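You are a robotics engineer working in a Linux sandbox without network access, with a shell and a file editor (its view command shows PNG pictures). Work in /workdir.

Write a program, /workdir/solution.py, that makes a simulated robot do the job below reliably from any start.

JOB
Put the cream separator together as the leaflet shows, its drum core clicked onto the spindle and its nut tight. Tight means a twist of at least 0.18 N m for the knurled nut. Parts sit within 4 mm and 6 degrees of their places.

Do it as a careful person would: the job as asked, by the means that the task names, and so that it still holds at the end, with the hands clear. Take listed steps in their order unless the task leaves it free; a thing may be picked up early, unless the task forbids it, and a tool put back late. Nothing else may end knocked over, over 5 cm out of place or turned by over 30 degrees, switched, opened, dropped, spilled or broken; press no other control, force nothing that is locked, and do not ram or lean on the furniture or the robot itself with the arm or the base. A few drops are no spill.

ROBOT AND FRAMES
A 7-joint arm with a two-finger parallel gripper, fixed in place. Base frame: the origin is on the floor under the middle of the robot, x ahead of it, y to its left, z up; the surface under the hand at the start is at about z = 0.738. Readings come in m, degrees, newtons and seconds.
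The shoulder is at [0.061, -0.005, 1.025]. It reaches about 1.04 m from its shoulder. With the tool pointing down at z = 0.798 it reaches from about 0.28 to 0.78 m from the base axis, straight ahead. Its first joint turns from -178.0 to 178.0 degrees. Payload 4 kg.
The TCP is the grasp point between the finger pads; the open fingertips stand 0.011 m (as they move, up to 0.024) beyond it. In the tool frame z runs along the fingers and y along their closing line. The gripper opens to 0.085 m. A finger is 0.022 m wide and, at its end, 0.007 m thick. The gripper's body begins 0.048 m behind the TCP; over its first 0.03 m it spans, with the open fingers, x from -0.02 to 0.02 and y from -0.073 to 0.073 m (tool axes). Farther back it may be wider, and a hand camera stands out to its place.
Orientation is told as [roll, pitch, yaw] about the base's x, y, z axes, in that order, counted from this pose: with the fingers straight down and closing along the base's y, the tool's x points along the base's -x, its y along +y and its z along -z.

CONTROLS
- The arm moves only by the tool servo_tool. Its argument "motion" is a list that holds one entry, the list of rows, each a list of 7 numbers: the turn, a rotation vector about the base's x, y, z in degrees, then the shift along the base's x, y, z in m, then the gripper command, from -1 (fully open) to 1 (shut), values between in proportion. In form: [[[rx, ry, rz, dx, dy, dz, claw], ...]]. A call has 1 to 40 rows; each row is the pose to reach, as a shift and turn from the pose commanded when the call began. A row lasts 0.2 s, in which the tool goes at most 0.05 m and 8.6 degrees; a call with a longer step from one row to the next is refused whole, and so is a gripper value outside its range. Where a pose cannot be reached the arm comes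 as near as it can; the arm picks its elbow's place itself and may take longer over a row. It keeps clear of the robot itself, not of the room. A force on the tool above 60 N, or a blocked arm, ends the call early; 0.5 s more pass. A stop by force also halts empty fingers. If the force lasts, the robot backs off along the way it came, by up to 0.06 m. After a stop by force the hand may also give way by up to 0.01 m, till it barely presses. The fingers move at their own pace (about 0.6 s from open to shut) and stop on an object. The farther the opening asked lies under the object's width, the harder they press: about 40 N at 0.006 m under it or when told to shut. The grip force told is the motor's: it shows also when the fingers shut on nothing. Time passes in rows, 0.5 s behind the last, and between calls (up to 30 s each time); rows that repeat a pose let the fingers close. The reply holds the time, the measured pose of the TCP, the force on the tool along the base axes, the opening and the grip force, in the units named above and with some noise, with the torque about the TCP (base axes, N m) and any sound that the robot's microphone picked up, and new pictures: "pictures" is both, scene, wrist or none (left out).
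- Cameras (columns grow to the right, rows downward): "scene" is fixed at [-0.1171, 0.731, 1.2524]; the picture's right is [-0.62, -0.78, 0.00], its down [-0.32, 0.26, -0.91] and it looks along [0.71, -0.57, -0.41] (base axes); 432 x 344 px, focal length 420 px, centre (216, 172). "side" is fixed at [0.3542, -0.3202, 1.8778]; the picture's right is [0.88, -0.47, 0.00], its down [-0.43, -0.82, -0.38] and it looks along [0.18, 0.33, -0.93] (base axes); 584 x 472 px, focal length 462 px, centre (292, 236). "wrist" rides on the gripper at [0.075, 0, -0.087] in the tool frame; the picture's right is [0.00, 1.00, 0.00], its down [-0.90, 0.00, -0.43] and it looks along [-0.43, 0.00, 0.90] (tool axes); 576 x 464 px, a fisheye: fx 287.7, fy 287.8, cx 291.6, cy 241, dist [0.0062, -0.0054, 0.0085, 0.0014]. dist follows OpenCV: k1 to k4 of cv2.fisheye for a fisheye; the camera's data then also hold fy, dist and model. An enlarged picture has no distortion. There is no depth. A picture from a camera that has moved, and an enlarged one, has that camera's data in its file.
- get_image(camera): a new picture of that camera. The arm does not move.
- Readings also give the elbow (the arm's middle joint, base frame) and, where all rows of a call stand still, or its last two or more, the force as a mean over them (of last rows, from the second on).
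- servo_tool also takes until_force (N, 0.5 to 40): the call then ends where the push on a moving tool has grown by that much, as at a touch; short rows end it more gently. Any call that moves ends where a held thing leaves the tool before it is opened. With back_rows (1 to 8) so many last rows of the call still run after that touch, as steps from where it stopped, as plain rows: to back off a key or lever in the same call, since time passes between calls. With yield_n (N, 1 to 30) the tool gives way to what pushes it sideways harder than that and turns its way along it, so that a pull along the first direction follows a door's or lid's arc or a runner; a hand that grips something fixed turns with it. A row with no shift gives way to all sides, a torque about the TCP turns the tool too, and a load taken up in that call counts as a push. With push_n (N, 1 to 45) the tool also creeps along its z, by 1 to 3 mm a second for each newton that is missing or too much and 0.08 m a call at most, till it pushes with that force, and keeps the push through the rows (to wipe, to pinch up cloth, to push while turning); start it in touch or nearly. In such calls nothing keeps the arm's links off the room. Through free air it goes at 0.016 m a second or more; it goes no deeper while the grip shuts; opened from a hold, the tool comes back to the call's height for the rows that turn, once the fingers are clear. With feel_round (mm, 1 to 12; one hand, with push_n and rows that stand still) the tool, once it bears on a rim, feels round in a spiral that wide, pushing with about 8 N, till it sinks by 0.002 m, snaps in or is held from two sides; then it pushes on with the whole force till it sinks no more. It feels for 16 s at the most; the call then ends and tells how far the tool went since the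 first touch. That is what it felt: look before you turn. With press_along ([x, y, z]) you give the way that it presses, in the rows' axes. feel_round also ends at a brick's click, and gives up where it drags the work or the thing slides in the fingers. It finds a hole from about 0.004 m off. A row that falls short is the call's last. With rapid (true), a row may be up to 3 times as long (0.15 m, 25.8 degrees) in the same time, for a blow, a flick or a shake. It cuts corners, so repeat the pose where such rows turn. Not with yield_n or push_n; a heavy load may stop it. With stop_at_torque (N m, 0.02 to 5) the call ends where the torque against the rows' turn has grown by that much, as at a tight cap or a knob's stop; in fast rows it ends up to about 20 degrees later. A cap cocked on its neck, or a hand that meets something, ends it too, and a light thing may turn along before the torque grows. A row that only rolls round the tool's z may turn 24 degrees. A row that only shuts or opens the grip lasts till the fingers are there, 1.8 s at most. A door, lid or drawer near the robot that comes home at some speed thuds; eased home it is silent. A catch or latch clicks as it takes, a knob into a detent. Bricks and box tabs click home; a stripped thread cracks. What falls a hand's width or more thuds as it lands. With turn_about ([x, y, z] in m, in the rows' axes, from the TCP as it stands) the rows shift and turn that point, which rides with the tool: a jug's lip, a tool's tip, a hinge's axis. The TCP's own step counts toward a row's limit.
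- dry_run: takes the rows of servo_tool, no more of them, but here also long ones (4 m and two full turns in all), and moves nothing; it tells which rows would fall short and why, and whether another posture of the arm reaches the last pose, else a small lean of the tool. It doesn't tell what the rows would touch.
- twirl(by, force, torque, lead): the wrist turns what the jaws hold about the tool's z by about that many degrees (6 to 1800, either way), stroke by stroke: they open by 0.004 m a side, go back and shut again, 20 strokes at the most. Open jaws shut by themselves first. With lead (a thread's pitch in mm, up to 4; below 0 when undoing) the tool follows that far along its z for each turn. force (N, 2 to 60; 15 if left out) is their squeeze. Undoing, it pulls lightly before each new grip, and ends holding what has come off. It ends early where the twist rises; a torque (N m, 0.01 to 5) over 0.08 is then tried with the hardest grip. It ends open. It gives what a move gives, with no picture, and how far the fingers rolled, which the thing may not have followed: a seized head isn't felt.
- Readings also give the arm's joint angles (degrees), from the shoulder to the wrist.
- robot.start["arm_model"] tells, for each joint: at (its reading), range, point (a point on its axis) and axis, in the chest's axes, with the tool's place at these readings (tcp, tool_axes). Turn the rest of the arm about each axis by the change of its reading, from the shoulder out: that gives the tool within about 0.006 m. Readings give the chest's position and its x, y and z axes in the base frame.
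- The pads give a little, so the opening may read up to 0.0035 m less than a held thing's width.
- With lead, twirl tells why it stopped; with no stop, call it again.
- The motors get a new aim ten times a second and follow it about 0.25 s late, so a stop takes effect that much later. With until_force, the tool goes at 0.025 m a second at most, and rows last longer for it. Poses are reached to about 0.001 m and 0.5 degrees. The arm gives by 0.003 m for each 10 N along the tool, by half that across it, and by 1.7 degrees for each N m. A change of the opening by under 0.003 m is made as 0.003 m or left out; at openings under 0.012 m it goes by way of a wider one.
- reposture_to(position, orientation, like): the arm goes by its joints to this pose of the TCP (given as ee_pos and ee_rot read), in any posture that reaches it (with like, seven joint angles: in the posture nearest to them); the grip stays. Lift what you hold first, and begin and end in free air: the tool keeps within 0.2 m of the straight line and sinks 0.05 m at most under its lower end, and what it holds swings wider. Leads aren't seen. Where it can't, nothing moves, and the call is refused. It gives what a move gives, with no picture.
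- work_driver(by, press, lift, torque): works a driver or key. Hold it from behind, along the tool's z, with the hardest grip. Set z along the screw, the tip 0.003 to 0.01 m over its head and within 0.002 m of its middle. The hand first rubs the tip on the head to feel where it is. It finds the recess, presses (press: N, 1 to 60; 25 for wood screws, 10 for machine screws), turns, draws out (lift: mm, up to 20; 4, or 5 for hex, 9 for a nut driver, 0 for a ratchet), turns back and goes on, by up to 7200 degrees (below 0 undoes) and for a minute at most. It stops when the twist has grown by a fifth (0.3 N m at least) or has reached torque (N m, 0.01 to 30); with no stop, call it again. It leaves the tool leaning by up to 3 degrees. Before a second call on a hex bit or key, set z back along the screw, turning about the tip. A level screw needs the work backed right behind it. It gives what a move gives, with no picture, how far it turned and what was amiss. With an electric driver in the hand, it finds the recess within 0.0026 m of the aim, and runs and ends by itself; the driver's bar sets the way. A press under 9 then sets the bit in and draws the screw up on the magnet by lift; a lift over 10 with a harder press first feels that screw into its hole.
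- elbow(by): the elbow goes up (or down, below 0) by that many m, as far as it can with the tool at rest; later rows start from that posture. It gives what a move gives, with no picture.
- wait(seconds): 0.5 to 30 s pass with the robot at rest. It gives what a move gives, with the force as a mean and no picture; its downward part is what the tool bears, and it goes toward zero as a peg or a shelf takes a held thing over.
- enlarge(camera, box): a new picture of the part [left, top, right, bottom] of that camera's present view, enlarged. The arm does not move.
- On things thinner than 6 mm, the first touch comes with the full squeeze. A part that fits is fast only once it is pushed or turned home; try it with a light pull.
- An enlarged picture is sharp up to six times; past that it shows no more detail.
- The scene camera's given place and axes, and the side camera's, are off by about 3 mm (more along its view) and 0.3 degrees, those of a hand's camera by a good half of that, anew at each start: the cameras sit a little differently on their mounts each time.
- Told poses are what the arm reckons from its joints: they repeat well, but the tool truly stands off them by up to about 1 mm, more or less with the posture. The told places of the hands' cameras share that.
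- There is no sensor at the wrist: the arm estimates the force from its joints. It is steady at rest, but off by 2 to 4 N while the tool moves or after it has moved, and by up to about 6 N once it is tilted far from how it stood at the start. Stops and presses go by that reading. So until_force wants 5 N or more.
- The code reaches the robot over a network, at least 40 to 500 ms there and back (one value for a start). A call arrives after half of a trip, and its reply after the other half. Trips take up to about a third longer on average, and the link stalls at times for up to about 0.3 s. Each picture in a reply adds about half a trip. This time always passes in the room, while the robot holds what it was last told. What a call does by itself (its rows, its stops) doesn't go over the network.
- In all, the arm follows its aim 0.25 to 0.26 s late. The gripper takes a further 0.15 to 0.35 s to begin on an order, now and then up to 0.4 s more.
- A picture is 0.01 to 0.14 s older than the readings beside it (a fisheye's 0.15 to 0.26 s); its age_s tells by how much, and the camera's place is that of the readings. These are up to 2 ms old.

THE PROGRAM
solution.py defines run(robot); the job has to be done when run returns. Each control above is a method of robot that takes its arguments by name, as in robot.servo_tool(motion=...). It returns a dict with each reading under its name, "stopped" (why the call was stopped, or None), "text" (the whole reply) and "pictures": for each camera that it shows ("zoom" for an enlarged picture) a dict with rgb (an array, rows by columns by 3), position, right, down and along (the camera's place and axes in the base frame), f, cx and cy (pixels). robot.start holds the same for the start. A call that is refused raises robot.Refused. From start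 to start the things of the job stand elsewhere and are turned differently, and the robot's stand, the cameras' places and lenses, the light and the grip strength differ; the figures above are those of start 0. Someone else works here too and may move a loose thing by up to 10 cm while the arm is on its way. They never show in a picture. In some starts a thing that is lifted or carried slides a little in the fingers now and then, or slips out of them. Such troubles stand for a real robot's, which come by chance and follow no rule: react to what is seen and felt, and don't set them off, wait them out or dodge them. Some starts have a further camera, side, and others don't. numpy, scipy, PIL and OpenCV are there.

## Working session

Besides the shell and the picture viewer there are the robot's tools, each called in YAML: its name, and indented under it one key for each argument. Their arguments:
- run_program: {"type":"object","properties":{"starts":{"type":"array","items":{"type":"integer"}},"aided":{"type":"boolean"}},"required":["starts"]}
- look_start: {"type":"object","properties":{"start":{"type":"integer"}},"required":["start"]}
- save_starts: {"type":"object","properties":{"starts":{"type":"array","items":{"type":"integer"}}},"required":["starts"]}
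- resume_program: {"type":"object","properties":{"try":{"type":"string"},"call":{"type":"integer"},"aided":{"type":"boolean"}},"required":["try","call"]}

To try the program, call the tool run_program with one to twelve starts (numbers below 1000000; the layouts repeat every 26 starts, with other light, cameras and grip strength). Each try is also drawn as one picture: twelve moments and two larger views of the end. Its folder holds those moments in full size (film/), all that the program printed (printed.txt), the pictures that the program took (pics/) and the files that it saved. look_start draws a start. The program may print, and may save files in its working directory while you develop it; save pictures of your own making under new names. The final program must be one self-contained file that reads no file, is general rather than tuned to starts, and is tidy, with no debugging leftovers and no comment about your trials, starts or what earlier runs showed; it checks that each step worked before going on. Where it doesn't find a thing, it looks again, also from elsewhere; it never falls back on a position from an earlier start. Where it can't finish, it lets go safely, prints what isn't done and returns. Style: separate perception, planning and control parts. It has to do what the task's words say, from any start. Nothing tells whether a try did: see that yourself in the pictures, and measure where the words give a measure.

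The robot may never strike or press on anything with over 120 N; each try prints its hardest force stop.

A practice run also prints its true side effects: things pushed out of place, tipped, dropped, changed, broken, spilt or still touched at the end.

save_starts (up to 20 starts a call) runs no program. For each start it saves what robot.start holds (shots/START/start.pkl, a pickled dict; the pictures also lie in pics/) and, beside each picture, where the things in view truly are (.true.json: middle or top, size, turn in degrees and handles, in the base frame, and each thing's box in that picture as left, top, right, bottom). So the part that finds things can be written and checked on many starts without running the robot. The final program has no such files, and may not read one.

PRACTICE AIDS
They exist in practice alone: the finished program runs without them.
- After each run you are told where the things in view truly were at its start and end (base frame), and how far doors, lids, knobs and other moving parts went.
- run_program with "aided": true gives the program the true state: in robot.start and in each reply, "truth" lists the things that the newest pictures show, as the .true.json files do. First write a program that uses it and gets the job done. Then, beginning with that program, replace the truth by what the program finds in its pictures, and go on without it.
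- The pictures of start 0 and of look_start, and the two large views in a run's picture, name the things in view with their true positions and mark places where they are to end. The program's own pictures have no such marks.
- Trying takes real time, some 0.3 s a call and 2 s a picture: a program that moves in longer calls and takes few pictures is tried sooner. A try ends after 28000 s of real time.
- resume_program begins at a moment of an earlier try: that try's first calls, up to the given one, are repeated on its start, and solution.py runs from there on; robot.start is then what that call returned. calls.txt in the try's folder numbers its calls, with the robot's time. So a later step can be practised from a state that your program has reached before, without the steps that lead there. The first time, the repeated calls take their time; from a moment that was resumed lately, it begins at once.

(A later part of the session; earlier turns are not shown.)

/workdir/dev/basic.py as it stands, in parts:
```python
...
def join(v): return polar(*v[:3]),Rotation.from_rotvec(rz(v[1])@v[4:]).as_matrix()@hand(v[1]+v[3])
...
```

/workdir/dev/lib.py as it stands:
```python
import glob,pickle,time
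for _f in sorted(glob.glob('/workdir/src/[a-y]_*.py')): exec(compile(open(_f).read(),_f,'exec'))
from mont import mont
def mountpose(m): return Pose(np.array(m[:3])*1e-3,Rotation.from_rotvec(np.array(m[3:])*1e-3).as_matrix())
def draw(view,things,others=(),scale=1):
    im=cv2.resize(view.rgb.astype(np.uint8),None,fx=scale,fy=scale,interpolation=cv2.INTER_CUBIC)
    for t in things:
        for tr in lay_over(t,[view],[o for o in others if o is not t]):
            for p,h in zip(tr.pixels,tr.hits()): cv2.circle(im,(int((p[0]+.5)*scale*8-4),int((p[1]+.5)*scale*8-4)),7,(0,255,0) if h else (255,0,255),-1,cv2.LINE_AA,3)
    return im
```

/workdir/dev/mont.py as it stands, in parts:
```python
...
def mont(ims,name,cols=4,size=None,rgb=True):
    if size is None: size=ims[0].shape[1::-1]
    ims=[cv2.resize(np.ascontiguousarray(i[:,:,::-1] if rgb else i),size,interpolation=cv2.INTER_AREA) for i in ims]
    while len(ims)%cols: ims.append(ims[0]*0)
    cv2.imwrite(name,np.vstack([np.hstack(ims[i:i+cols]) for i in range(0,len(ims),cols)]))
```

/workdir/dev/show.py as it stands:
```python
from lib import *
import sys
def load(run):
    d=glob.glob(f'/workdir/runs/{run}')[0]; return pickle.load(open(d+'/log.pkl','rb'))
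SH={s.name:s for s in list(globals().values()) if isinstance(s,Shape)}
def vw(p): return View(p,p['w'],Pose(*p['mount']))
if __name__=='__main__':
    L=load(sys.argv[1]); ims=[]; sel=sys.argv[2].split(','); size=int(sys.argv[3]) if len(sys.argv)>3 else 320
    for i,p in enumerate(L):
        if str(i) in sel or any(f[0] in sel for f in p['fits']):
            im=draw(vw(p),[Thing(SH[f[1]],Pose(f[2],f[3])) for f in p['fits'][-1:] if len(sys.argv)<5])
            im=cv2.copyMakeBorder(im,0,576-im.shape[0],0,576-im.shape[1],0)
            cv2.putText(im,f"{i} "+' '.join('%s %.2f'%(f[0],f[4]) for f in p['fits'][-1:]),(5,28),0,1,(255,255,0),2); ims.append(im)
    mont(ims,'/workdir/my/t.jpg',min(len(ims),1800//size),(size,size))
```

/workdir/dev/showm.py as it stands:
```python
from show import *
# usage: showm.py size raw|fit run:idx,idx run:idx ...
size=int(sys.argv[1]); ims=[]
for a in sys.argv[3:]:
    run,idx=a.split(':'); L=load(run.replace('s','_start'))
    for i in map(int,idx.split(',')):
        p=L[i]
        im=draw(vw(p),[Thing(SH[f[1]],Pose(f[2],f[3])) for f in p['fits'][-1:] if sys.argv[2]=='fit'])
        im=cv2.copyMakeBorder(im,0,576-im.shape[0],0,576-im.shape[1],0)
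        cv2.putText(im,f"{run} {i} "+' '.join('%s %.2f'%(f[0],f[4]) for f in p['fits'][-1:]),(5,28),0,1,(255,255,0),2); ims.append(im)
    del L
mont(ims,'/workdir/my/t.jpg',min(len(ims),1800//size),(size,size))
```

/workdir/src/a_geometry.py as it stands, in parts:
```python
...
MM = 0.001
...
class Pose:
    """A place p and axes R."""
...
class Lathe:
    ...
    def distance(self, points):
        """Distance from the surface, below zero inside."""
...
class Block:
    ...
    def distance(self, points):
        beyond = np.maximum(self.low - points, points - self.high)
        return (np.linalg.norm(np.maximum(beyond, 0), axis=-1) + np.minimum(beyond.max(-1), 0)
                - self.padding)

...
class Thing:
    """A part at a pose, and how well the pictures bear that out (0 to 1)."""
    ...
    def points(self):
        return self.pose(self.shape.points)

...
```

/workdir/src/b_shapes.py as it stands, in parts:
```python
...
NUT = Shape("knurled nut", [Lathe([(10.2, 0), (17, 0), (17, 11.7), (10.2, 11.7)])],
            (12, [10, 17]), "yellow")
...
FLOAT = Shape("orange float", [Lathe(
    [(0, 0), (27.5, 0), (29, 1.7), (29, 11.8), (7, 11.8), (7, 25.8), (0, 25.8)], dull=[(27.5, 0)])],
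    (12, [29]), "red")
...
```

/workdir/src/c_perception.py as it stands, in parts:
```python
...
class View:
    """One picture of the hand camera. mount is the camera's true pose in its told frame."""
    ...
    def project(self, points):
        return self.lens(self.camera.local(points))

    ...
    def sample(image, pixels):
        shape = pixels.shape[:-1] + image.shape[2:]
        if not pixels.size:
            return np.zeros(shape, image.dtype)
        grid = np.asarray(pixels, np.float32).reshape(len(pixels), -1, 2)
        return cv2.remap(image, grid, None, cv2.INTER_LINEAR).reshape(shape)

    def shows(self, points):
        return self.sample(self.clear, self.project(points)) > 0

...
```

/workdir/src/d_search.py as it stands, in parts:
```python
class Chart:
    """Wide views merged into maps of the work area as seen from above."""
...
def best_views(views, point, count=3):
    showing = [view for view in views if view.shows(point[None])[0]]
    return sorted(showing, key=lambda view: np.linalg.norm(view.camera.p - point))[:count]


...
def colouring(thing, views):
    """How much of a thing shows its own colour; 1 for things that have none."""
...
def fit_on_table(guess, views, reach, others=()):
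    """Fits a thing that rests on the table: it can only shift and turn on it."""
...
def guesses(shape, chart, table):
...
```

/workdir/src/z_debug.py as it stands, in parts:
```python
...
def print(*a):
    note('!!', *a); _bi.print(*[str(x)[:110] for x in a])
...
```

run_program:
  starts: [18,20,25,5,8,11]

```text
start 18: the program ran to its end; ended at 1035 s after 386 calls; force stops 0; side effects: none; picture: runs/023_start18/film.png
truly, at the start (base frame, m): cone disc middle [0.757, 0.208, 0.76], turned -68.0 degrees; cone disc middle [0.53, 0.16, 0.76], turned -162.0 degrees; cone disc middle [0.451, 0.093, 0.76], turned -134.0 degrees; drum hood middle [0.373, 0.17, 0.779], turned 148.0 degrees; milk spout middle [0.131, 0.34, 0.761], turned -67.0 degrees; cream spout middle [0.732, -0.093, 0.761], turned -47.0 degrees; float chamber middle [0.397, 0.467, 0.781], turned -36.0 degrees; orange float middle [0.334, 0.271, 0.758], turned -37.0 degrees; milk hopper middle [0.22, 0.573, 0.784], turned -45.0 degrees; red stopper middle [0.6, 0.43, 0.756], turned -39.0 degrees; drum core middle [0.615, 0.26, 0.791], turned 32.0 degrees; knurled nut middle [0.728, 0.076, 0.751], turned 75.0 degrees
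truly, at the end (base frame, m): cone disc middle [0.481, 0.329, 0.871], turned 71.0 degrees; cone disc middle [0.482, 0.329, 0.859], turned -144.0 degrees; cone disc middle [0.481, 0.329, 0.847], turned -114.0 degrees; drum hood middle [0.481, 0.329, 0.865], turned 152.0 degrees; milk spout middle [0.458, 0.35, 0.85], turned 139.0 degrees; cream spout middle [0.505, 0.308, 0.876], turned -41.0 degrees; float chamber middle [0.481, 0.329, 0.922], turned -122.0 degrees; orange float middle [0.481, 0.329, 0.936], turned -78.0 degrees; milk hopper middle [0.481, 0.329, 0.991], turned -56.0 degrees; red stopper middle [0.482, 0.33, 1.005], turned -41.0 degrees; drum core middle [0.481, 0.329, 0.869], turned 51.0 degrees; knurled nut middle [0.481, 0.329, 0.906], turned 93.0 degrees
Setback: the fingers met something on their way to the red stopper.
The cream separator is put together.

start 20: the program ran to its end; ended at 759 s after 300 calls; force stops 0; side effects: none; picture: runs/023_start20/film.png
truly, at the start (base frame, m): cone disc middle [0.543, 0.207, 0.764], turned -121.0 degrees; cone disc middle [0.759, -0.049, 0.764], turned 15.0 degrees; cone disc middle [0.491, 0.107, 0.764], turned 73.0 degrees; drum hood middle [0.358, 0.185, 0.783], turned 82.0 degrees; milk spout middle [0.221, 0.392, 0.765], turned 140.0 degrees; cream spout middle [0.8, 0.127, 0.765], turned -38.0 degrees; float chamber middle [0.428, 0.459, 0.785], turned -42.0 degrees; orange float middle [0.395, 0.324, 0.762], turned -59.0 degrees; milk hopper middle [0.268, 0.613, 0.788], turned -44.0 degrees; red stopper middle [0.625, 0.177, 0.798], turned 46.0 degrees; drum core middle [0.669, 0.26, 0.795], turned 54.0 degrees; knurled nut middle [0.709, 0.027, 0.755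], turned -102.0 degrees
truly, at the end (base frame, m): cone disc middle [0.52, 0.333, 0.863], turned -32.0 degrees; cone disc middle [0.519, 0.334, 0.851], turned 45.0 degrees; cone disc middle [0.52, 0.333, 0.875], turned 88.0 degrees; drum hood middle [0.52, 0.333, 0.869], turned 82.0 degrees; milk spout middle [0.496, 0.355, 0.854], turned 135.0 degrees; cream spout middle [0.541, 0.311, 0.88], turned -45.0 degrees; float chamber middle [0.52, 0.333, 0.926], turned -132.0 degrees; orange float middle [0.52, 0.333, 0.94], turned 152.0 degrees; milk hopper middle [0.52, 0.333, 0.995], turned -48.0 degrees; red stopper middle [0.52, 0.334, 1.009], turned 135.0 degrees; drum core middle [0.519, 0.333, 0.873], turned 114.0 degrees; knurled nut middle [0.519, 0.333, 0.91], turned -91.0 degrees
The cream separator is put together.

start 25: the program ran to its end; ended at 981 s after 425 calls; force stops 0; side effects: none; picture: runs/023_start25/film.png
truly, at the start (base frame, m): cone disc middle [0.43, 0.123, 0.749], turned 4.0 degrees; cone disc middle [0.5, 0.047, 0.749], turned 52.0 degrees; cone disc middle [0.593, 0.003, 0.749], turned -79.0 degrees; drum hood middle [0.315, 0.207, 0.769], turned 72.0 degrees; milk spout middle [0.214, 0.362, 0.75], turned 143.0 degrees; cream spout middle [0.78, 0.113, 0.75], turned 122.0 degrees; float chamber middle [0.345, 0.456, 0.77], turned -129.0 degrees; orange float middle [0.53, 0.18, 0.747], turned 170.0 degrees; milk hopper middle [0.091, 0.571, 0.773], turned -33.0 degrees; red stopper middle [0.386, 0.263, 0.783], turned -55.0 degrees; drum core middle [0.626, 0.244, 0.781], turned 135.0 degrees; knurled nut middle [0.699, -0.006, 0.74], turned 64.0 degrees; wiring chart middle [0.754, 0.419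, 0.856], turned 141.0 degrees; separator leaflet middle [0.415, 0.684, 0.867], turned -39.0 degrees
truly, at the end (base frame, m): cone disc middle [0.478, 0.333, 0.836], turned 25.0 degrees; cone disc middle [0.478, 0.332, 0.848], turned 89.0 degrees; cone disc middle [0.478, 0.333, 0.86], turned -43.0 degrees; drum hood middle [0.478, 0.332, 0.855], turned 63.0 degrees; milk spout middle [0.453, 0.352, 0.839], turned 141.0 degrees; cream spout middle [0.503, 0.313, 0.865], turned -40.0 degrees; float chamber middle [0.478, 0.333, 0.911], turned 162.0 degrees; orange float middle [0.478, 0.333, 0.925], turned -169.0 degrees; milk hopper middle [0.479, 0.333, 0.98], turned 19.0 degrees; red stopper middle [0.34, 0.226, 0.783], turned -54.0 degrees; drum core middle [0.477, 0.332, 0.859], turned 141.0 degrees; knurled nut middle [0.477, 0.332, 0.895], turned 87.0 degrees
Setback: the arm fell short.
Setback: the arm fell short.
Setback: the arm fell short.
Setback: the arm fell short.
Setback: the arm fell short.
Setback: the arm fell short.
Setback: the arm fell short.
Not done: red stopper

start 5: the program ran to its end; ended at 874 s after 303 calls; force stops 0; side effects: none; picture: runs/023_start5/film.png
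truly, at the start (base frame, m): cone disc middle [0.38, 0.197, 0.756], turned 150.0 degrees; cone disc middle [0.497, 0.168, 0.756], turned -44.0 degrees; cone disc middle [0.597, 0.04, 0.756], turned 37.0 degrees; drum hood middle [0.265, 0.271, 0.776], turned 94.0 degrees; milk spout middle [0.131, 0.414, 0.757], turned 146.0 degrees; cream spout middle [0.793, 0.136, 0.757], turned 48.0 degrees; float chamber middle [0.272, 0.546, 0.777], turned 141.0 degrees; orange float middle [0.293, 0.387, 0.754], turned -43.0 degrees; milk hopper middle [0.024, 0.66, 0.78], turned 38.0 degrees; red stopper middle [0.659, 0.236, 0.79], turned -39.0 degrees; drum core middle [0.539, 0.331, 0.788], turned -101.0 degrees; knurled nut middle [0.619, 0.168, 0.747], turned -81.0 degrees
truly, at the end (base frame, m): cone disc middle [0.408, 0.411, 0.868], turned 176.0 degrees; cone disc middle [0.408, 0.411, 0.844], turned -3.0 degrees; cone disc middle [0.408, 0.411, 0.856], turned 92.0 degrees; drum hood middle [0.408, 0.411, 0.862], turned 90.0 degrees; milk spout middle [0.38, 0.427, 0.846], turned 149.0 degrees; cream spout middle [0.433, 0.394, 0.872], turned -31.0 degrees; float chamber middle [0.407, 0.411, 0.918], turned 66.0 degrees; orange float middle [0.41, 0.411, 0.933], turned -173.0 degrees; milk hopper middle [0.408, 0.411, 0.987], turned 23.0 degrees; red stopper middle [0.408, 0.411, 1.002], turned -34.0 degrees; drum core middle [0.408, 0.411, 0.866], turned -75.0 degrees; knurled nut middle [0.408, 0.411, 0.903], turned -50.0 degrees
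The cream separator is put together.

start 8: the program ran to its end; ended at 766 s after 310 calls; force stops 0; side effects: none; picture: runs/023_start8/film.png
truly, at the start (base frame, m): cone disc middle [0.549, -0.187, 0.749], turned -171.0 degrees; cone disc middle [0.54, -0.311, 0.749], turned 91.0 degrees; cone disc middle [0.593, -0.403, 0.749], turned 7.0 degrees; drum hood middle [0.53, -0.095, 0.769], turned -81.0 degrees; milk spout middle [0.484, 0.159, 0.75], turned 103.0 degrees; cream spout middle [0.769, -0.442, 0.75], turned 11.0 degrees; float chamber middle [0.668, 0.099, 0.77], turned -94.0 degrees; orange float middle [0.495, -0.003, 0.747], turned 110.0 degrees; milk hopper middle [0.638, 0.304, 0.773], turned -81.0 degrees; red stopper middle [0.619, -0.128, 0.783], turned 100.0 degrees; drum core middle [0.759, -0.158, 0.781], turned -33.0 degrees; knurled nut middle [0.566, -0.579, 0.74], turned 57.0 degrees
truly, at the end (base frame, m): cone disc middle [0.681, -0.062, 0.848], turned -162.0 degrees; cone disc middle [0.68, -0.062, 0.836], turned 115.0 degrees; cone disc middle [0.681, -0.061, 0.86], turned 31.0 degrees; drum hood middle [0.68, -0.061, 0.855], turned -72.0 degrees; milk spout middle [0.484, 0.159, 0.75], turned 103.0 degrees; cream spout middle [0.769, -0.442, 0.75], turned 11.0 degrees; float chamber middle [0.668, 0.099, 0.77], turned -94.0 degrees; orange float middle [0.495, -0.003, 0.747], turned 110.0 degrees; milk hopper middle [0.638, 0.304, 0.773], turned -81.0 degrees; red stopper middle [0.619, -0.128, 0.783], turned 100.0 degrees; drum core middle [0.68, -0.062, 0.859], turned 22.0 degrees; knurled nut middle [0.566, -0.579, 0.74], turned 57.0 degrees
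truly, parts that move: cherry stoner lever turns from 0 (shut) to 74 (open) degrees: -0 at the start, -0 to -0 on the way, -0 at the end
Setback: there is no way to take the knurled nut.
Setback: there is no way to take the knurled nut.
Setback: there is no way to take the knurled nut.
Setback: there is no way to take the knurled nut.
Setback: there is no way to take the knurled nut.
Setback: there is no way to take the knurled nut.
Setback: there is no way to take the knurled nut.
Not done: knurled nut, milk spout, cream spout, float chamber, orange float, milk hopper, red stopper

start 11: the program ran to its end; ended at 761 s after 299 calls; force stops 0; side effects: none; picture: runs/023_start11/film.png
truly, at the start (base frame, m): cone disc middle [0.718, 0.158, 0.751], turned -46.0 degrees; cone disc middle [0.514, 0.064, 0.751], turned 2.0 degrees; cone disc middle [0.559, -0.044, 0.751], turned 174.0 degrees; drum hood middle [0.358, 0.324, 0.77], turned 66.0 degrees; milk spout middle [0.261, 0.513, 0.752], turned 123.0 degrees; cream spout middle [0.8, -0.006, 0.752], turned -55.0 degrees; float chamber middle [0.499, 0.503, 0.772], turned -59.0 degrees; orange float middle [0.562, 0.194, 0.749], turned -25.0 degrees; milk hopper middle [0.371, 0.699, 0.775], turned -56.0 degrees; red stopper middle [0.718, -0.11, 0.785], turned 61.0 degrees; drum core middle [0.64, 0.267, 0.782], turned -64.0 degrees; knurled nut middle [0.598, -0.119, 0.742], turned 10.0 degrees
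truly, at the end (base frame, m): cone disc middle [0.537, 0.36, 0.862], turned 59.0 degrees; cone disc middle [0.538, 0.36, 0.85], turned 48.0 degrees; cone disc middle [0.538, 0.36, 0.838], turned -111.0 degrees; drum hood middle [0.537, 0.36, 0.856], turned 81.0 degrees; milk spout middle [0.521, 0.388, 0.841], turned 120.0 degrees; cream spout middle [0.554, 0.333, 0.867], turned -60.0 degrees; float chamber middle [0.537, 0.36, 0.913], turned -29.0 degrees; orange float middle [0.536, 0.361, 0.927], turned 110.0 degrees; milk hopper middle [0.536, 0.36, 0.982], turned -26.0 degrees; red stopper middle [0.537, 0.361, 0.996], turned 120.0 degrees; drum core middle [0.537, 0.36, 0.86], turned 26.0 degrees; knurled nut middle [0.537, 0.36, 0.897], turned 83.0 degrees
The cream separator is put together.
```

```bash
cd /workdir && grep -n -m1 -B22 -A14 'Setback' runs/023_start25/notes.txt | cut -c1-170; echo; grep -v '^    t' runs/023_start8/notes.txt | grep -m1 -B5 -A8 'Setback' | cut -c1-220; echo; grep -A32 'plan milk hopper' runs/023_start5/notes.txt | cut -c1-150
```

```text
235-plan milk hopper n 11 r0.49 tw-104 lean14 -> r0.54 tw6 lean14 aside [0.0 0.0 0.0] cost 1.41 cpu 0.40
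236-    t 605.60 n 24  p [67.1 480.6 862.6] err [-0.2 -0.2 0.4] F [0.5 0.0 -0.3] w 16.4  
237-  seen 65 [-0.6 -1.4 1.2] 0.00 m 0.78
238-    t 607.30 n 5  p [67.8 482.8 848.8] err [0.2 0.0 -0.6] F [-0.1 -0.8 0.6] w 16.4  
239-    t 610.90 n 15 feel p [70.8 493.4 807.8] err [0.5 0.5 0.2] F [0.5 -0.4 1.0] w 16.4  
240-    t 612.00 n 1  p [70.9 493.4 807.8] err [0.6 0.5 0.2] F [0.8 -0.3 0.9] w 4.8  
241-    t 613.80 n 6  p [70.2 492.9 829.6] err [-0.1 0.0 0.0] F [1.9 -1.6 -3.7] w 4.8  
242-    t 621.90 n 37  p [526.7 266.9 1058.3] err [0.2 0.0 -0.0] F [1.4 -1.1 -2.2] w 4.8  
243-  held 66 [-1.6 -0.5 1.2] [-0.3 -0.3 -0.0] m 0.75
244-    t 623.90 n 6  p [528.6 267.2 1042.0] err [0.3 0.1 -0.4] F [1.4 -0.6 -0.9] w 4.8  
245-    t 626.50 n 10 feel p [528.6 267.0 1013.9] err [0.3 -0.1 1.4] F [1.4 -1.6 3.5] w 4.8  
246-    t 627.20 n 1  p [528.5 267.1 1014.0] err [0.2 0.0 0.1] F [1.5 -1.0 1.6] w 4.8  
247-    t 628.20 n 1  p [528.4 267.2 1013.8] err [0.1 0.1 -0.1] F [0.4 -0.9 0.7] w 16.8  
248-    t 630.30 n 8  p [535.6 257.3 1064.0] err [-0.1 0.5 0.1] F [1.8 -0.1 -0.3] w 16.8  
249-    t 633.80 n 14  p [381.3 352.4 1126.6] err [0.4 -0.4 0.5] F [0.6 0.3 -0.2] w 85.3  
250-    t 638.40 n 19  p [476.2 233.5 1126.0] err [0.3 0.0 -0.1] F [0.5 -0.4 -0.5] w 85.3  
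251-  insp milk hopper 67 [0.9 0.1 0.0] tilt 0.29 yaw -0.00 m 0.69 cpu 0.76
252-    t 648.30 n 27  p [308.5 197.8 963.0] err [0.1 0.2 0.4] F [0.2 0.0 -1.1] w 85.3  
253-  tube 69 0.06 m 0.37
254-    t 653.30 n 21  p [308.6 197.9 962.5] err [0.2 0.3 -0.1] F [0.6 -0.4 -0.4] w 85.3  
255-  tube 70 -0.28 m 0.37
256-    t 655.60 n 13  p [388.9 261.8 1056.4] err [-65.6 -52.1 -0.5] F [0.6 -0.4 -1.1] w 85.3  
257:!! Setback: the arm fell short.
258-    t 657.60 n 7  p [388.4 261.7 1086.2] err [-0.6 0.0 -0.2] F [-0.1 0.4 -0.3] w 85.3  
259-    t 663.60 n 11  p [388.8 351.4 1137.6] err [0.3 0.1 -0.3] F [0.6 -0.5 -0.2] w 85.3  
260-    t 668.20 n 19  p [476.0 240.5 1138.2] err [-0.1 -0.7 0.3] F [0.3 -0.3 0.4] w 85.3  
261-  insp red stopper 71 [2.8 3.1 -2.9] tilt 9.70 yaw 14.80 m 0.33 cpu 1.47
262-    t 672.60 n 11  p [357.8 267.5 1107.5] err [0.1 0.3 -0.3] F [2.4 -1.1 -0.3] w 85.3  
263-    t 673.60 n 2  p [357.8 267.0 1107.5] err [0.1 -0.2 -0.3] F [1.7 -0.2 -0.7] w 85.3  
264-    t 675.80 n 8  p [428.0 157.7 1107.4] err [0.4 0.0 -0.4] F [-0.1 0.1 -0.8] w 85.3  
265-    t 678.10 n 8  p [460.1 19.9 1107.8] err [0.6 0.3 0.0] F [-0.2 0.6 -1.2] w 85.3  
266-    t 681.10 n 12  p [719.3 32.4 1107.8] err [0.1 0.0 0.0] F [-1.3 0.5 -0.8] w 85.3  
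267-    t 683.70 n 10  p [673.7 242.2 1108.1] err [-0.3 0.2 0.3] F [0.8 0.2 1.6] w 85.3  
268-    t 686.40 n 10  p [563.9 426.6 1107.2] err [-0.1 0.5 -0.6] F [-0.3 0.1 -0.5] w 85.3  
269-    t 689.00 n 10  p [417.3 554.6 1107.9] err [-0.1 -0.2 0.1] F [2.6 -0.1 0.3] w 85.3  
270-    t 692.10 n 12  p [245.8 354.3 1108.0] err [-0.1 0.1 0.2] F [1.6 -0.4 -1.1] w 85.3  
271-stock 73 stand 611,123 0.58 stopper 342,226 0.41 cpu 4.28

plan drum hood n 5 r0.48 tw-4 lean0 -> r0.62 tw-0 lean0 aside [0.0 0.0 0.0] cost 0.00 cpu 0.17
  seen 44 [0.3 0.2 0.0] 0.00 m 0.90
  held 45 [-0.5 -0.2 -0.1] [-0.2 0.0 -0.0] m 0.87
  insp drum hood 46 [0.0 0.6 0.6] tilt 0.10 yaw -0.00 m 0.86 cpu 0.13
stopover knurled nut tilt 88.78 None cpu 4.34
!! Setback: there is no way to take the knurled nut.
  insp knurled nut 48 [0.5 3.0 -7.4] tilt 10.16 yaw -0.54 m 0.55 cpu 0.20
stock 50 hopper 639,304 0.49 spout 492,129 0.52 spout 739,-448 0.50 chamber 669,99 0.43 float 495,-2 0.60 stand 638,-306 0.57 stopper 619,-126 0.40 cpu 7.96
  insp knurled nut 58 [-5.8 -1.5 -8.1] tilt 88.18 yaw 0.48 m 0.58 cpu 0.31
stopover knurled nut tilt 88.18 None cpu 4.56
!! Setback: there is no way to take the knurled nut.
  insp knurled nut 60 [0.9 0.1 -3.7] tilt 9.26 yaw 0.38 m 0.56 cpu 0.22
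stock 62 hopper 638,304 0.55 spout 492,129 0.48 spout 739,-447 0.47 chamber 669,100 0.42 float 495,-3 0.57 stand 639,-306 0.58 stopper 619,-129 0.37 cpu 9.44
  insp knurled nut 70 [0.8 -0.0 -8.0] tilt 88.13 yaw 0.07 m 0.58 cpu 0.31

plan milk hopper n 11 r0.62 tw-27 lean14 -> r0.53 tw0 lean14 aside [0.0 0.0 0.0] cost 0.52 cpu 0.20
    t 689.90 n 21  p [108.6 611.8 869.4] err [-0.3 -0.4 -0.4] F [-0.8 -0.8 1.6] w 16.3  
  seen 63 [-0.7 0.2 -0.2] 0.00 m 0.80
    t 692.70 n 5  p [105.1 614.1 855.5] err [-0.1 -0.0 -0.1] F [-0.6 -1.6 0.8] w 16.3  
    t 696.70 n 15 feel p [96.6 619.0 813.6] err [0.4 -0.4 -0.2] F [-1.0 0.3 2.2] w 16.3  
    t 698.20 n 1  p [96.8 618.9 814.0] err [0.6 -0.5 0.2] F [-0.5 -0.9 1.8] w 5.1  
    t 700.40 n 6  p [96.5 619.2 836.2] err [0.3 -0.2 0.4] F [-1.5 0.9 -0.8] w 5.1  
    t 707.50 n 29  p [462.6 348.5 1065.8] err [0.5 -0.1 -0.2] F [-0.2 -0.4 -2.2] w 4.8  
  held 64 [-3.2 -0.3 2.9] [0.2 1.7 -0.0] m 0.78
    t 710.40 n 5  p [465.9 350.4 1050.9] err [0.4 0.1 -0.7] F [-0.4 0.0 -2.0] w 4.8  
    t 713.60 n 10 feel p [466.2 350.2 1028.1] err [0.7 -0.1 6.5] F [-1.7 -0.7 -0.1] w 4.8 stopped in row 10: the force on the tool changed by as much 
  held 65 [-0.3 0.5 0.1] [0.6 -0.0 -0.0] m 0.75
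    t 717.40 n 9  p [465.5 350.1 1068.8] err [-0.7 -0.1 0.2] F [-2.1 0.7 -0.4] w 4.8  
  held 66 [0.6 -0.3 0.6] [-0.3 -0.0 0.0] m 0.74
    t 720.70 n 6  p [465.4 350.5 1052.3] err [0.2 0.3 -0.1] F [-0.5 0.4 -2.8] w 4.8  
    t 723.70 n 10 feel p [465.2 350.0 1022.8] err [-0.0 -0.2 0.4] F [-1.3 1.0 0.1] w 4.8  
    t 724.80 n 1  p [465.2 350.2 1022.9] err [-0.0 0.0 0.1] F [-1.3 0.8 -0.1] w 4.8  
    t 726.40 n 1  p [465.2 350.3 1023.0] err [-0.0 0.1 0.2] F [-1.2 1.3 -0.3] w 16.6  
    t 729.00 n 8  p [473.0 341.2 1073.1] err [-0.1 0.1 0.3] F [-0.5 0.8 1.0] w 16.6  
    t 732.70 n 13  p [308.5 410.7 1133.4] err [-0.4 -0.2 -0.3] F [0.3 0.5 -1.0] w 85.1  
    t 738.40 n 19  p [425.1 312.6 1133.9] err [-0.1 0.5 0.2] F [-0.9 0.2 -0.7] w 85.1  
  insp milk hopper 67 [0.5 -0.3 0.3] tilt 0.22 yaw 0.00 m 0.94 cpu 0.16
    t 745.80 n 27  p [267.4 244.5 970.7] err [-0.3 -0.1 0.5] F [1.8 1.3 -0.9] w 85.1  
  tube 69 2.53 m 0.31
    t 752.30 n 23  p [267.7 244.7 970.5] err [-0.0 0.1 0.3] F [-0.1 -0.3 -1.9] w 85.1  
  tube 70 3.41 m 0.31
    t 756.90 n 13  p [388.7 387.4 1064.0] err [0.1 0.5 -0.5] F [-1.1 -1.1 -0.1] w 85.1  
  peer 71 [1.0 -0.0 0.0]
    t 761.30 n 13  p [309.2 411.1 1133.5] err [0.3 0.2 -0.2] F [1.4 -1.0 0.2] w 85.1  
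    t 767.10 n 19  p [425.4 311.9 1133.5] err [0.2 -0.2 -0.2] F [0.4 -0.1 1.7] w 85.1  
  insp milk hopper 72 [0.5 -0.1 0.3] tilt 0.15 yaw -0.00 m 0.96 cpu 0.16
plan red stopper n 12 r0.64 tw28 lean0 -> r0.54 tw6 lean0 aside [0.0 0.0 0.0] cost 0.06 cpu 0.08
    t 772.40 n 16  p [660.0 234.2 883.1] err [-0.1 -0.7 -0.6] F [-0.7 0.2 0.7] w 46.4  
```

```bash
cd /workdir && ls runs/023_start25; grep -n -i '655\.\|653\.' runs/023_start25/calls.txt | cut -c1-400; grep -B1 'fell short' runs/023_start25/notes.txt | cut -c1-140 | head -20; cd dev;  python3 showm.py 600 fit 023s8:13,14,58 023s5:71 023s11:69 023s20:69
```

```text
calls.txt
film
film.png
log.pkl
notes.txt
pics
printed.txt
solution.py
263:263 653.3 s servo_tool
264:264 653.4 s enlarge
265:265 655.6 s servo_tool
    t 655.60 n 13  p [388.9 261.8 1056.4] err [-65.6 -52.1 -0.5] F [0.6 -0.4 -1.1] w 85.3  
!! Setback: the arm fell short.
--
    t 707.30 n 13  p [391.5 264.0 1057.4] err [-63.0 -49.9 0.5] F [-0.6 0.5 -0.3] w 85.3  
!! Setback: the arm fell short.
--
    t 764.90 n 13  p [389.8 261.9 1056.8] err [-64.7 -52.0 -0.1] F [1.0 -2.0 -1.2] w 85.3  
!! Setback: the arm fell short.
--
    t 821.10 n 13  p [390.5 263.9 1057.2] err [-64.0 -50.0 0.3] F [-0.6 0.7 -1.9] w 85.3  
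!! Setback: the arm fell short.
--
    t 872.90 n 13  p [389.1 261.0 1056.5] err [-65.4 -52.9 -0.4] F [0.9 0.6 -1.5] w 85.3  
!! Setback: the arm fell short.
--
    t 924.30 n 23  p [285.2 337.0 962.6] err [-23.2 139.4 -0.0] F [0.7 -1.2 -2.6] w 85.3  
!! Setback: the arm fell short.
--
    t 976.10 n 20  p [416.3 248.2 1055.5] err [107.9 50.6 92.9] F [-0.9 -0.7 -2.6] w 85.3  
!! Setback: the arm fell short.
```

View /workdir/my/t.jpg

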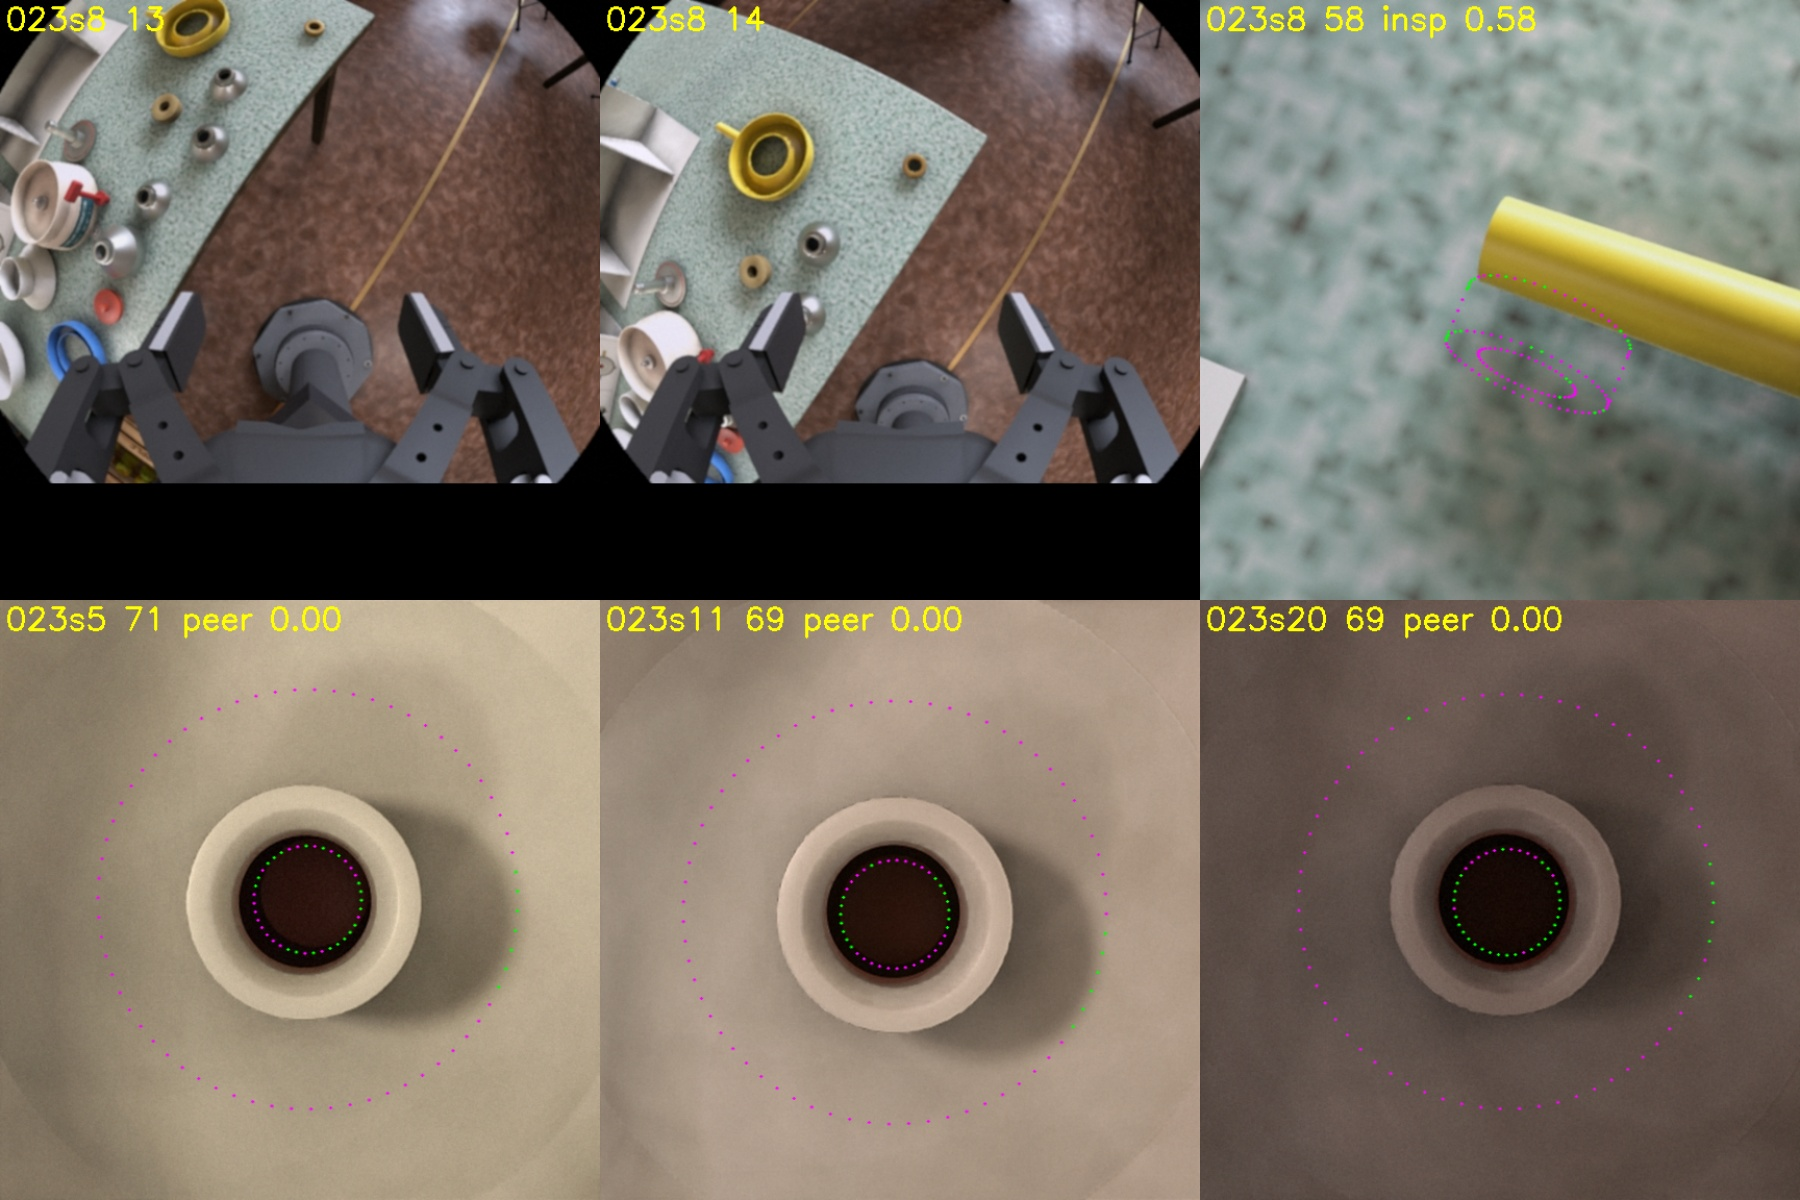

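```bash
cd /workdir && cat > solution.py <<'E'
def run(robot):
    print(robot.start["text"][:1200])
E
grep joints runs/023_start25/notes.txt
```

```text
  joints [32.8 26.7 -6.9 75.4 3.2 78.0 140.4]
  joints [20.4 -8.1 -16.6 120.7 -4.8 42.3 5.4]
  joints [63.1 42.0 46.1 80.7 -31.6 70.4 -175.0]
  joints [54.7 38.2 29.3 80.3 -20.0 66.4 -124.3]
```

resume_program:
  try: "023_start25"
  call: 265

```text
start 25: the program ran to its end; ended at 656 s after 0 calls; force stops 0; side effects: none; picture: runs/024_start25/film.png
truly, at the start (base frame, m): cone disc middle [0.43, 0.123, 0.749], turned 4.0 degrees; cone disc middle [0.5, 0.047, 0.749], turned 52.0 degrees; cone disc middle [0.593, 0.003, 0.749], turned -79.0 degrees; drum hood middle [0.315, 0.207, 0.769], turned 72.0 degrees; milk spout middle [0.214, 0.362, 0.75], turned 143.0 degrees; cream spout middle [0.78, 0.113, 0.75], turned 122.0 degrees; float chamber middle [0.345, 0.456, 0.77], turned -129.0 degrees; orange float middle [0.53, 0.18, 0.747], turned 170.0 degrees; milk hopper middle [0.091, 0.571, 0.773], turned -33.0 degrees; red stopper middle [0.386, 0.263, 0.783], turned -55.0 degrees; drum core middle [0.626, 0.244, 0.781], turned 135.0 degrees; knurled nut middle [0.699, -0.006, 0.74], turned 64.0 degrees; wiring chart middle [0.754, 0.419, 0.856], turned 141.0 degrees; separator leaflet middle [0.415, 0.684, 0.867], turned -39.0 degrees
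truly, at the end (base frame, m): cone disc middle [0.478, 0.333, 0.836], turned 25.0 degrees; cone disc middle [0.478, 0.332, 0.848], turned 89.0 degrees; cone disc middle [0.478, 0.333, 0.86], turned -43.0 degrees; drum hood middle [0.478, 0.332, 0.855], turned 63.0 degrees; milk spout middle [0.453, 0.352, 0.839], turned 141.0 degrees; cream spout middle [0.503, 0.313, 0.865], turned -40.0 degrees; float chamber middle [0.478, 0.333, 0.911], turned 162.0 degrees; orange float middle [0.478, 0.333, 0.925], turned -169.0 degrees; milk hopper middle [0.479, 0.333, 0.98], turned 19.0 degrees; red stopper middle [0.34, 0.226, 0.783], turned -54.0 degrees; drum core middle [0.477, 0.332, 0.859], turned 141.0 degrees; knurled nut middle [0.477, 0.332, 0.895], turned 87.0 degrees
t: 655.6
ee_pos: [0.3891, 0.2614, 1.0564]
ee_rot: [-0.3, 29.4, -141.7]
contact_force: [0.6, -0.4, -1.1]
ft_torque: [0.12, 0.03, 0.0]
gripper_width: 0.0853
finger_force: 0.0
joint angles: [-50.8, -12.0, -74.0, 113.9, -26.8, 42.9, 28.1]
elbow: [-0.0068, 0.0659, 1.435]
out of reach, approached as far as the arm can: row 7 (row 7: the arm would meet the robot's body; short by 0.025 m and 1.0 degrees)
joints allow a turn about the tool's z of: [0.0, 0.0]
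chest position: [0.0001, -0.0, 1.0246]
chest axes: [[1.0, 0.0, 0.0], [0.0, 1.0, 0.0], [0.0, 0.0, 1.0]]
```

```bash
cd /workdir/dev && cat > _t.py <<'E'
from show import *
L=load('023_start8')
lab=[f for p in L for f in p['fits'] if f[0]=='label'][0]; table=lab[2][2]
for a in (11,50,62):
    chart=Chart([vw(p) for p in L[a:a+8]])
    for g,s in guesses(NUT,chart,table):
        views=best_views(chart.views,g.middle)
        if views:
            t=fit_on_table(g,views,3*MM); print(a,np.round(g.pose.p*1e3),round(s,2),round(t.match,2),round(colouring(t,views),2))
E
python3 _t.py; grep -c hunt ../runs/023_start8/notes.txt;  grep -m6 'hunt\|stock' ../runs/023_start8/notes.txt | cut -c1-300; ls ../runs | tail -32 | tr '\n' ' '; ls ../runs/020*
```

```text
11 [ 566. -578.  734.] 0.55 0.45 0.2
11 [ 641. -308.  734.] 0.29 0.25 0.13
11 [639. 308. 734.] 0.26 0.23 0.0
11 [ 555. -186.  734.] 0.21 0.19 0.0
11 [ 543. -317.  734.] 0.2 0.23 0.0
11 [ 596. -409.  734.] 0.18 0.17 0.0
11 [957. 128. 734.] 0.17 0.18 0.0
11 [ 540. -112.  734.] 0.17 0.2 0.0
50 [ 566. -578.  734.] 0.52 0.46 0.19
50 [ 639. -308.  734.] 0.28 0.24 0.09
50 [639. 308. 734.] 0.2 0.21 0.0
50 [279. 469. 734.] 0.16 0.25 0.92
50 [1138.  317.  734.] 0.15 0.17 0.0
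50 [ 619. -125.  734.] 0.15 0.16 0.0
50 [332. 408. 734.] 0.14 0.34 0.59
50 [ 756. -466.  734.] 0.14 0.19 0.34
62 [ 566. -578.  734.] 0.54 0.43 0.22
62 [ 641. -307.  734.] 0.28 0.2 0.11
62 [639. 308. 734.] 0.27 0.26 0.0
62 [363. 510. 734.] 0.19 0.27 0.65
62 [232. 487. 734.] 0.19 0.24 0.49
62 [884. 492. 734.] 0.19 0.2 0.05
62 [900. 387. 734.] 0.18 0.18 0.19
62 [238. 416. 734.] 0.16 0.24 0.66
3
stock 11 hopper 638,304 0.54 spout 492,129 0.50 spout 739,-447 0.47 chamber 669,100 0.49 float 495,-2 0.61 hood 529,-95 0.45 stand 639,-306 0.58 disc 540,-309 0.42 disc 549,-185 0.41 disc 593,-401 0.40 core 759,-159 0.49 stopper 619,-127 0.39 cpu 11.96
  hunt knurled nut 19 [772.5 -98.0 733.9] [736.3 -114.6 710.0] tilt 87.58 m 0.00 cpu 1.79
  hunt knurled nut 20 [817.5 -488.0 733.9] [803.1 -479.8 718.9] tilt 107.98 m 0.51 cpu 1.77
  hunt knurled nut 23 [912.0 -456.5 733.9] [868.3 -423.0 720.6] tilt 83.56 m 0.52 cpu 1.79
stock 50 hopper 639,304 0.49 spout 492,129 0.52 spout 739,-448 0.50 chamber 669,99 0.43 float 495,-2 0.60 stand 638,-306 0.57 stopper 619,-126 0.40 cpu 7.96
stock 62 hopper 638,304 0.55 spout 492,129 0.48 spout 739,-447 0.47 chamber 669,100 0.42 float 495,-3 0.57 stand 639,-306 0.58 stopper 619,-129 0.37 cpu 9.44
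014_start5 014_start6 014_start7 014_start8 015_start13 015_start14 015_start15 015_start16 015_start17 015_start19 015_start20 015_start21 015_start22 015_start23 015_start24 015_start9 016_start20 017_start20 018_start20 019_start20 020_start20 021_start15 021_start23 022_start15 022_start23 023_start11 023_start18 023_start20 023_start25 023_start5 023_start8 024_start25 calls.txt
film
film.png
log.pkl
notes.txt
pics
printed.txt
solution.py
```

```bash
cd /workdir/dev && cat > _t.py <<'E'
from show import *
import os
def med(thing,views):
    around = (thing.shape.points[:, None] + 1.2 * MM * np.vstack([np.eye(3), -np.eye(3)])[None] - MM * Z).reshape(-1, 3)
    inside = thing.pose(around[thing.shape.distance(around) < -0.4 * MM])
    c=np.vstack([View.sample(v.rgb,v.project(inside))[v.shows(inside)] for v in views]); c=c/(c.max(1,keepdims=True)+8)
    return '%.2f %.2f'%(np.median(c[:,0]-c[:,2]),np.median(c[:,1]-c[:,2]))
for d in sorted(glob.glob('/workdir/runs/01[345]_*')+glob.glob('/workdir/runs/023_start[12][58]')):
    L=load(os.path.basename(d)); wide=[i for i,p in enumerate(L) if p.get('model')=='fisheye' and i>5][:8]; V=[vw(L[i]) for i in wide]; out=[]
    for nm in ('knurled nut','drum hood','orange float','red stopper','milk spout','cream spout'):
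        hit=[(p,f) for p in L for f in p['fits'] if f[0]=='pick' and f[1]==nm and f[4]>.55]
        if not hit: out.append('-'); continue
        p,f=hit[0]; t=Thing(SH[nm],Pose(f[2],f[3])); W=best_views(V,t.middle)
        out.append((med(t,[vw(p)])+' / '+med(t,W)+' ' if nm in('knurled nut','drum hood') else '')+('c %.2f %.2f'%(colouring(t,[vw(p)]),colouring(t,W)) if t.shape.colour else ''))
    print(d[-11:],' | '.join(out))
E
python3 _t.py
```

```text
/013_start0 0.69 0.41 / 0.52 0.31 c 0.99 0.53 | 0.20 0.12 / 0.12 0.05  | c 0.88 0.96 | c 0.99 0.93 | c 0.73 0.93 | c 0.57 0.90
/013_start1 0.68 0.38 / 0.55 0.37 c 0.91 0.73 | 0.23 0.17 / 0.16 0.13  | c 0.87 0.73 | c 0.99 0.96 | c 0.53 0.96 | c 0.65 0.97
014_start10 0.59 0.35 / 0.53 0.31 c 0.75 0.46 | 0.07 0.07 / 0.11 0.05  | c 0.86 0.89 | c 1.00 0.97 | c 0.74 0.97 | c 0.87 0.94
014_start11 0.59 0.34 / 0.56 0.37 c 0.71 0.65 | 0.16 0.07 / 0.19 0.16  | c 0.87 0.92 | - | c 0.74 0.91 | c 0.73 0.93
014_start12 0.67 0.36 / 0.58 0.37 c 0.82 0.75 | 0.22 0.09 / 0.17 0.11  | - | - | - | -
/014_start2 0.60 0.39 / 0.58 0.35 c 0.92 0.74 | 0.11 0.07 / 0.17 0.12  | c 0.70 0.87 | c 1.00 0.98 | c 0.98 0.92 | c 0.86 0.97
/014_start3 0.65 0.39 / 0.59 0.33 c 0.97 0.67 | 0.16 0.12 / 0.22 0.12  | c 0.94 0.96 | c 0.95 0.98 | c 0.56 0.90 | c 0.49 0.94
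/014_start4 0.63 0.35 / 0.58 0.31 c 0.78 0.55 | 0.18 0.12 / 0.22 0.13  | c 0.89 0.96 | c 1.00 0.94 | c 0.73 0.90 | c 0.74 0.93
/014_start5 0.59 0.35 / 0.57 0.35 c 0.78 0.76 | 0.17 0.12 / 0.22 0.16  | c 0.79 0.87 | c 1.00 0.98 | c 0.89 0.79 | -
/014_start6 0.67 0.37 / 0.60 0.34 c 0.86 0.64 | 0.24 0.13 / 0.30 0.18  | c 0.97 0.95 | c 1.00 0.98 | c 0.96 0.85 | c 0.80 0.95
/014_start7 0.63 0.33 / 0.56 0.27 c 0.64 0.38 | 0.22 0.08 / 0.25 0.09  | c 0.77 0.96 | c 1.00 0.99 | c 0.50 0.87 | c 0.75 0.89
/014_start8 - | - | - | - | - | -
015_start13 0.61 0.38 / 0.53 0.38 c 0.87 0.70 | 0.06 0.07 / 0.05 0.11  | c 0.87 0.81 | c 0.92 0.93 | c 0.73 0.98 | c 0.74 0.96
015_start14 0.65 0.40 / 0.49 0.33 c 0.96 0.52 | 0.12 0.09 / 0.05 0.07  | c 0.93 0.85 | c 1.00 0.89 | c 0.74 0.98 | c 0.66 0.97
015_start15 0.62 0.45 / 0.61 0.39 c 0.98 0.85 | 0.17 0.17 / 0.19 0.13  | c 0.87 0.95 | c 0.97 0.97 | c 0.48 0.94 | c 0.73 0.97
015_start16 0.68 0.36 / 0.52 0.31 c 0.80 0.45 | 0.17 0.09 / 0.16 0.07  | c 0.87 0.92 | c 1.00 0.98 | c 0.98 0.97 | c 0.82 0.94
015_start17 0.61 0.38 / 0.53 0.33 c 0.80 0.62 | 0.05 0.05 / 0.10 0.11  | c 0.90 0.92 | c 0.98 0.95 | c 0.77 0.99 | c 0.78 0.92
015_start19 0.65 0.38 / 0.58 0.33 c 0.89 0.56 | 0.17 0.13 / 0.14 0.06  | c 0.96 0.93 | c 1.00 0.98 | c 0.96 0.95 | c 0.73 0.91
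015_start20 0.68 0.37 / 0.58 0.37 c 0.87 0.76 | 0.17 0.06 / 0.13 0.12  | c 0.92 0.80 | c 0.99 0.95 | c 0.97 0.99 | c 0.81 0.91
015_start21 0.67 0.46 / 0.63 0.38 c 0.99 0.83 | 0.19 0.14 / 0.25 0.15  | c 0.81 0.96 | c 0.99 0.98 | c 0.95 0.85 | c 0.88 0.96
015_start22 0.60 0.32 / 0.44 0.30 c 0.60 0.41 | 0.12 0.03 / 0.11 0.06  | c 0.85 0.86 | c 0.99 0.98 | c 0.55 0.96 | c 0.63 0.87
015_start23 0.68 0.41 / 0.66 0.38 c 1.00 0.85 | 0.22 0.10 / 0.24 0.12  | c 0.93 0.96 | c 0.99 0.99 | c 0.49 0.88 | c 0.78 0.92
015_start24 0.67 0.40 / 0.60 0.36 c 0.98 0.79 | 0.27 0.15 / 0.28 0.17  | c 0.93 0.92 | c 0.99 0.97 | c 0.77 0.79 | c 0.71 0.88
/015_start9 0.67 0.39 / 0.56 0.39 c 0.95 0.79 | 0.19 0.13 / 0.15 0.13  | c 0.90 0.93 | c 0.98 0.87 | c 0.73 0.94 | c 0.82 0.97
023_start18 0.67 0.36 / 0.64 0.41 c 0.79 0.92 | 0.27 0.10 / 0.22 0.18  | c 0.90 0.95 | c 0.99 0.98 | c 0.48 0.95 | c 0.86 1.00
023_start25 0.65 0.39 / 0.56 0.41 c 0.92 0.68 | 0.15 0.09 / 0.12 0.14  | c 0.84 0.77 | c 1.00 0.95 | c 0.70 0.97 | c 0.63 0.96
```

```bash
cd /workdir/dev && cat > _t.py <<'E'
from show import *
import os
D=[]
for r in ['022_start15','022_start23','023_start5','023_start11','023_start18','023_start20']:
    L=load(r); lab=[f for p in L for f in p['fits'] if f[0]=='label'][0]
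    for p in L:
        if any(f[0]=='peer' for f in p['fits']): D.append((r,p,lab[2]))
for r in ['019_start20','020_start20']:
    if os.path.exists('/workdir/runs/'+r+'/log.pkl'):
        L=load(r); print(r,[(np.round(p['position'],3).tolist(),round(p['f'])) for p in L])
L0=load('015_start20'); lab=[f for p in L0 for f in p['fits'] if f[0]=='label'][0]
for p in L[-3:]: D.append((r,p,lab[2]))
pickle.dump(D,open('/workdir/my/peers.pkl','wb'))
ims=[]
for r,p,h in D:
    v=vw(p); seat=Thing(FLOAT,Pose(h+.178*Z)); s=np.arange(-11,11,.08)*MM
    pts=seat.crown+np.dstack([*np.meshgrid(s,s),np.zeros((len(s),)*2)])
    im=View.sample(cv2.GaussianBlur(v.rgb,(0,0),1.5),v.project(pts)); im=np.clip(im/np.median(v.rgb[...,0])*500,0,255).astype(np.uint8)
    cv2.putText(im,r,(3,15),0,.5,(0,0,255),1); ims.append(im)
mont(ims,'/workdir/my/t.jpg',5,(300,300))
E
python3 _t.py
```

```text
020_start20 [([0.513, 0.244, 1.253], 288), ([0.519, 0.333, 1.183], 1694), ([0.517, 0.301, 1.181], 1653), ([0.521, 0.366, 1.181], 1659), ([0.488, 0.335, 1.18], 1655), ([0.552, 0.33, 1.181], 1661)]
```

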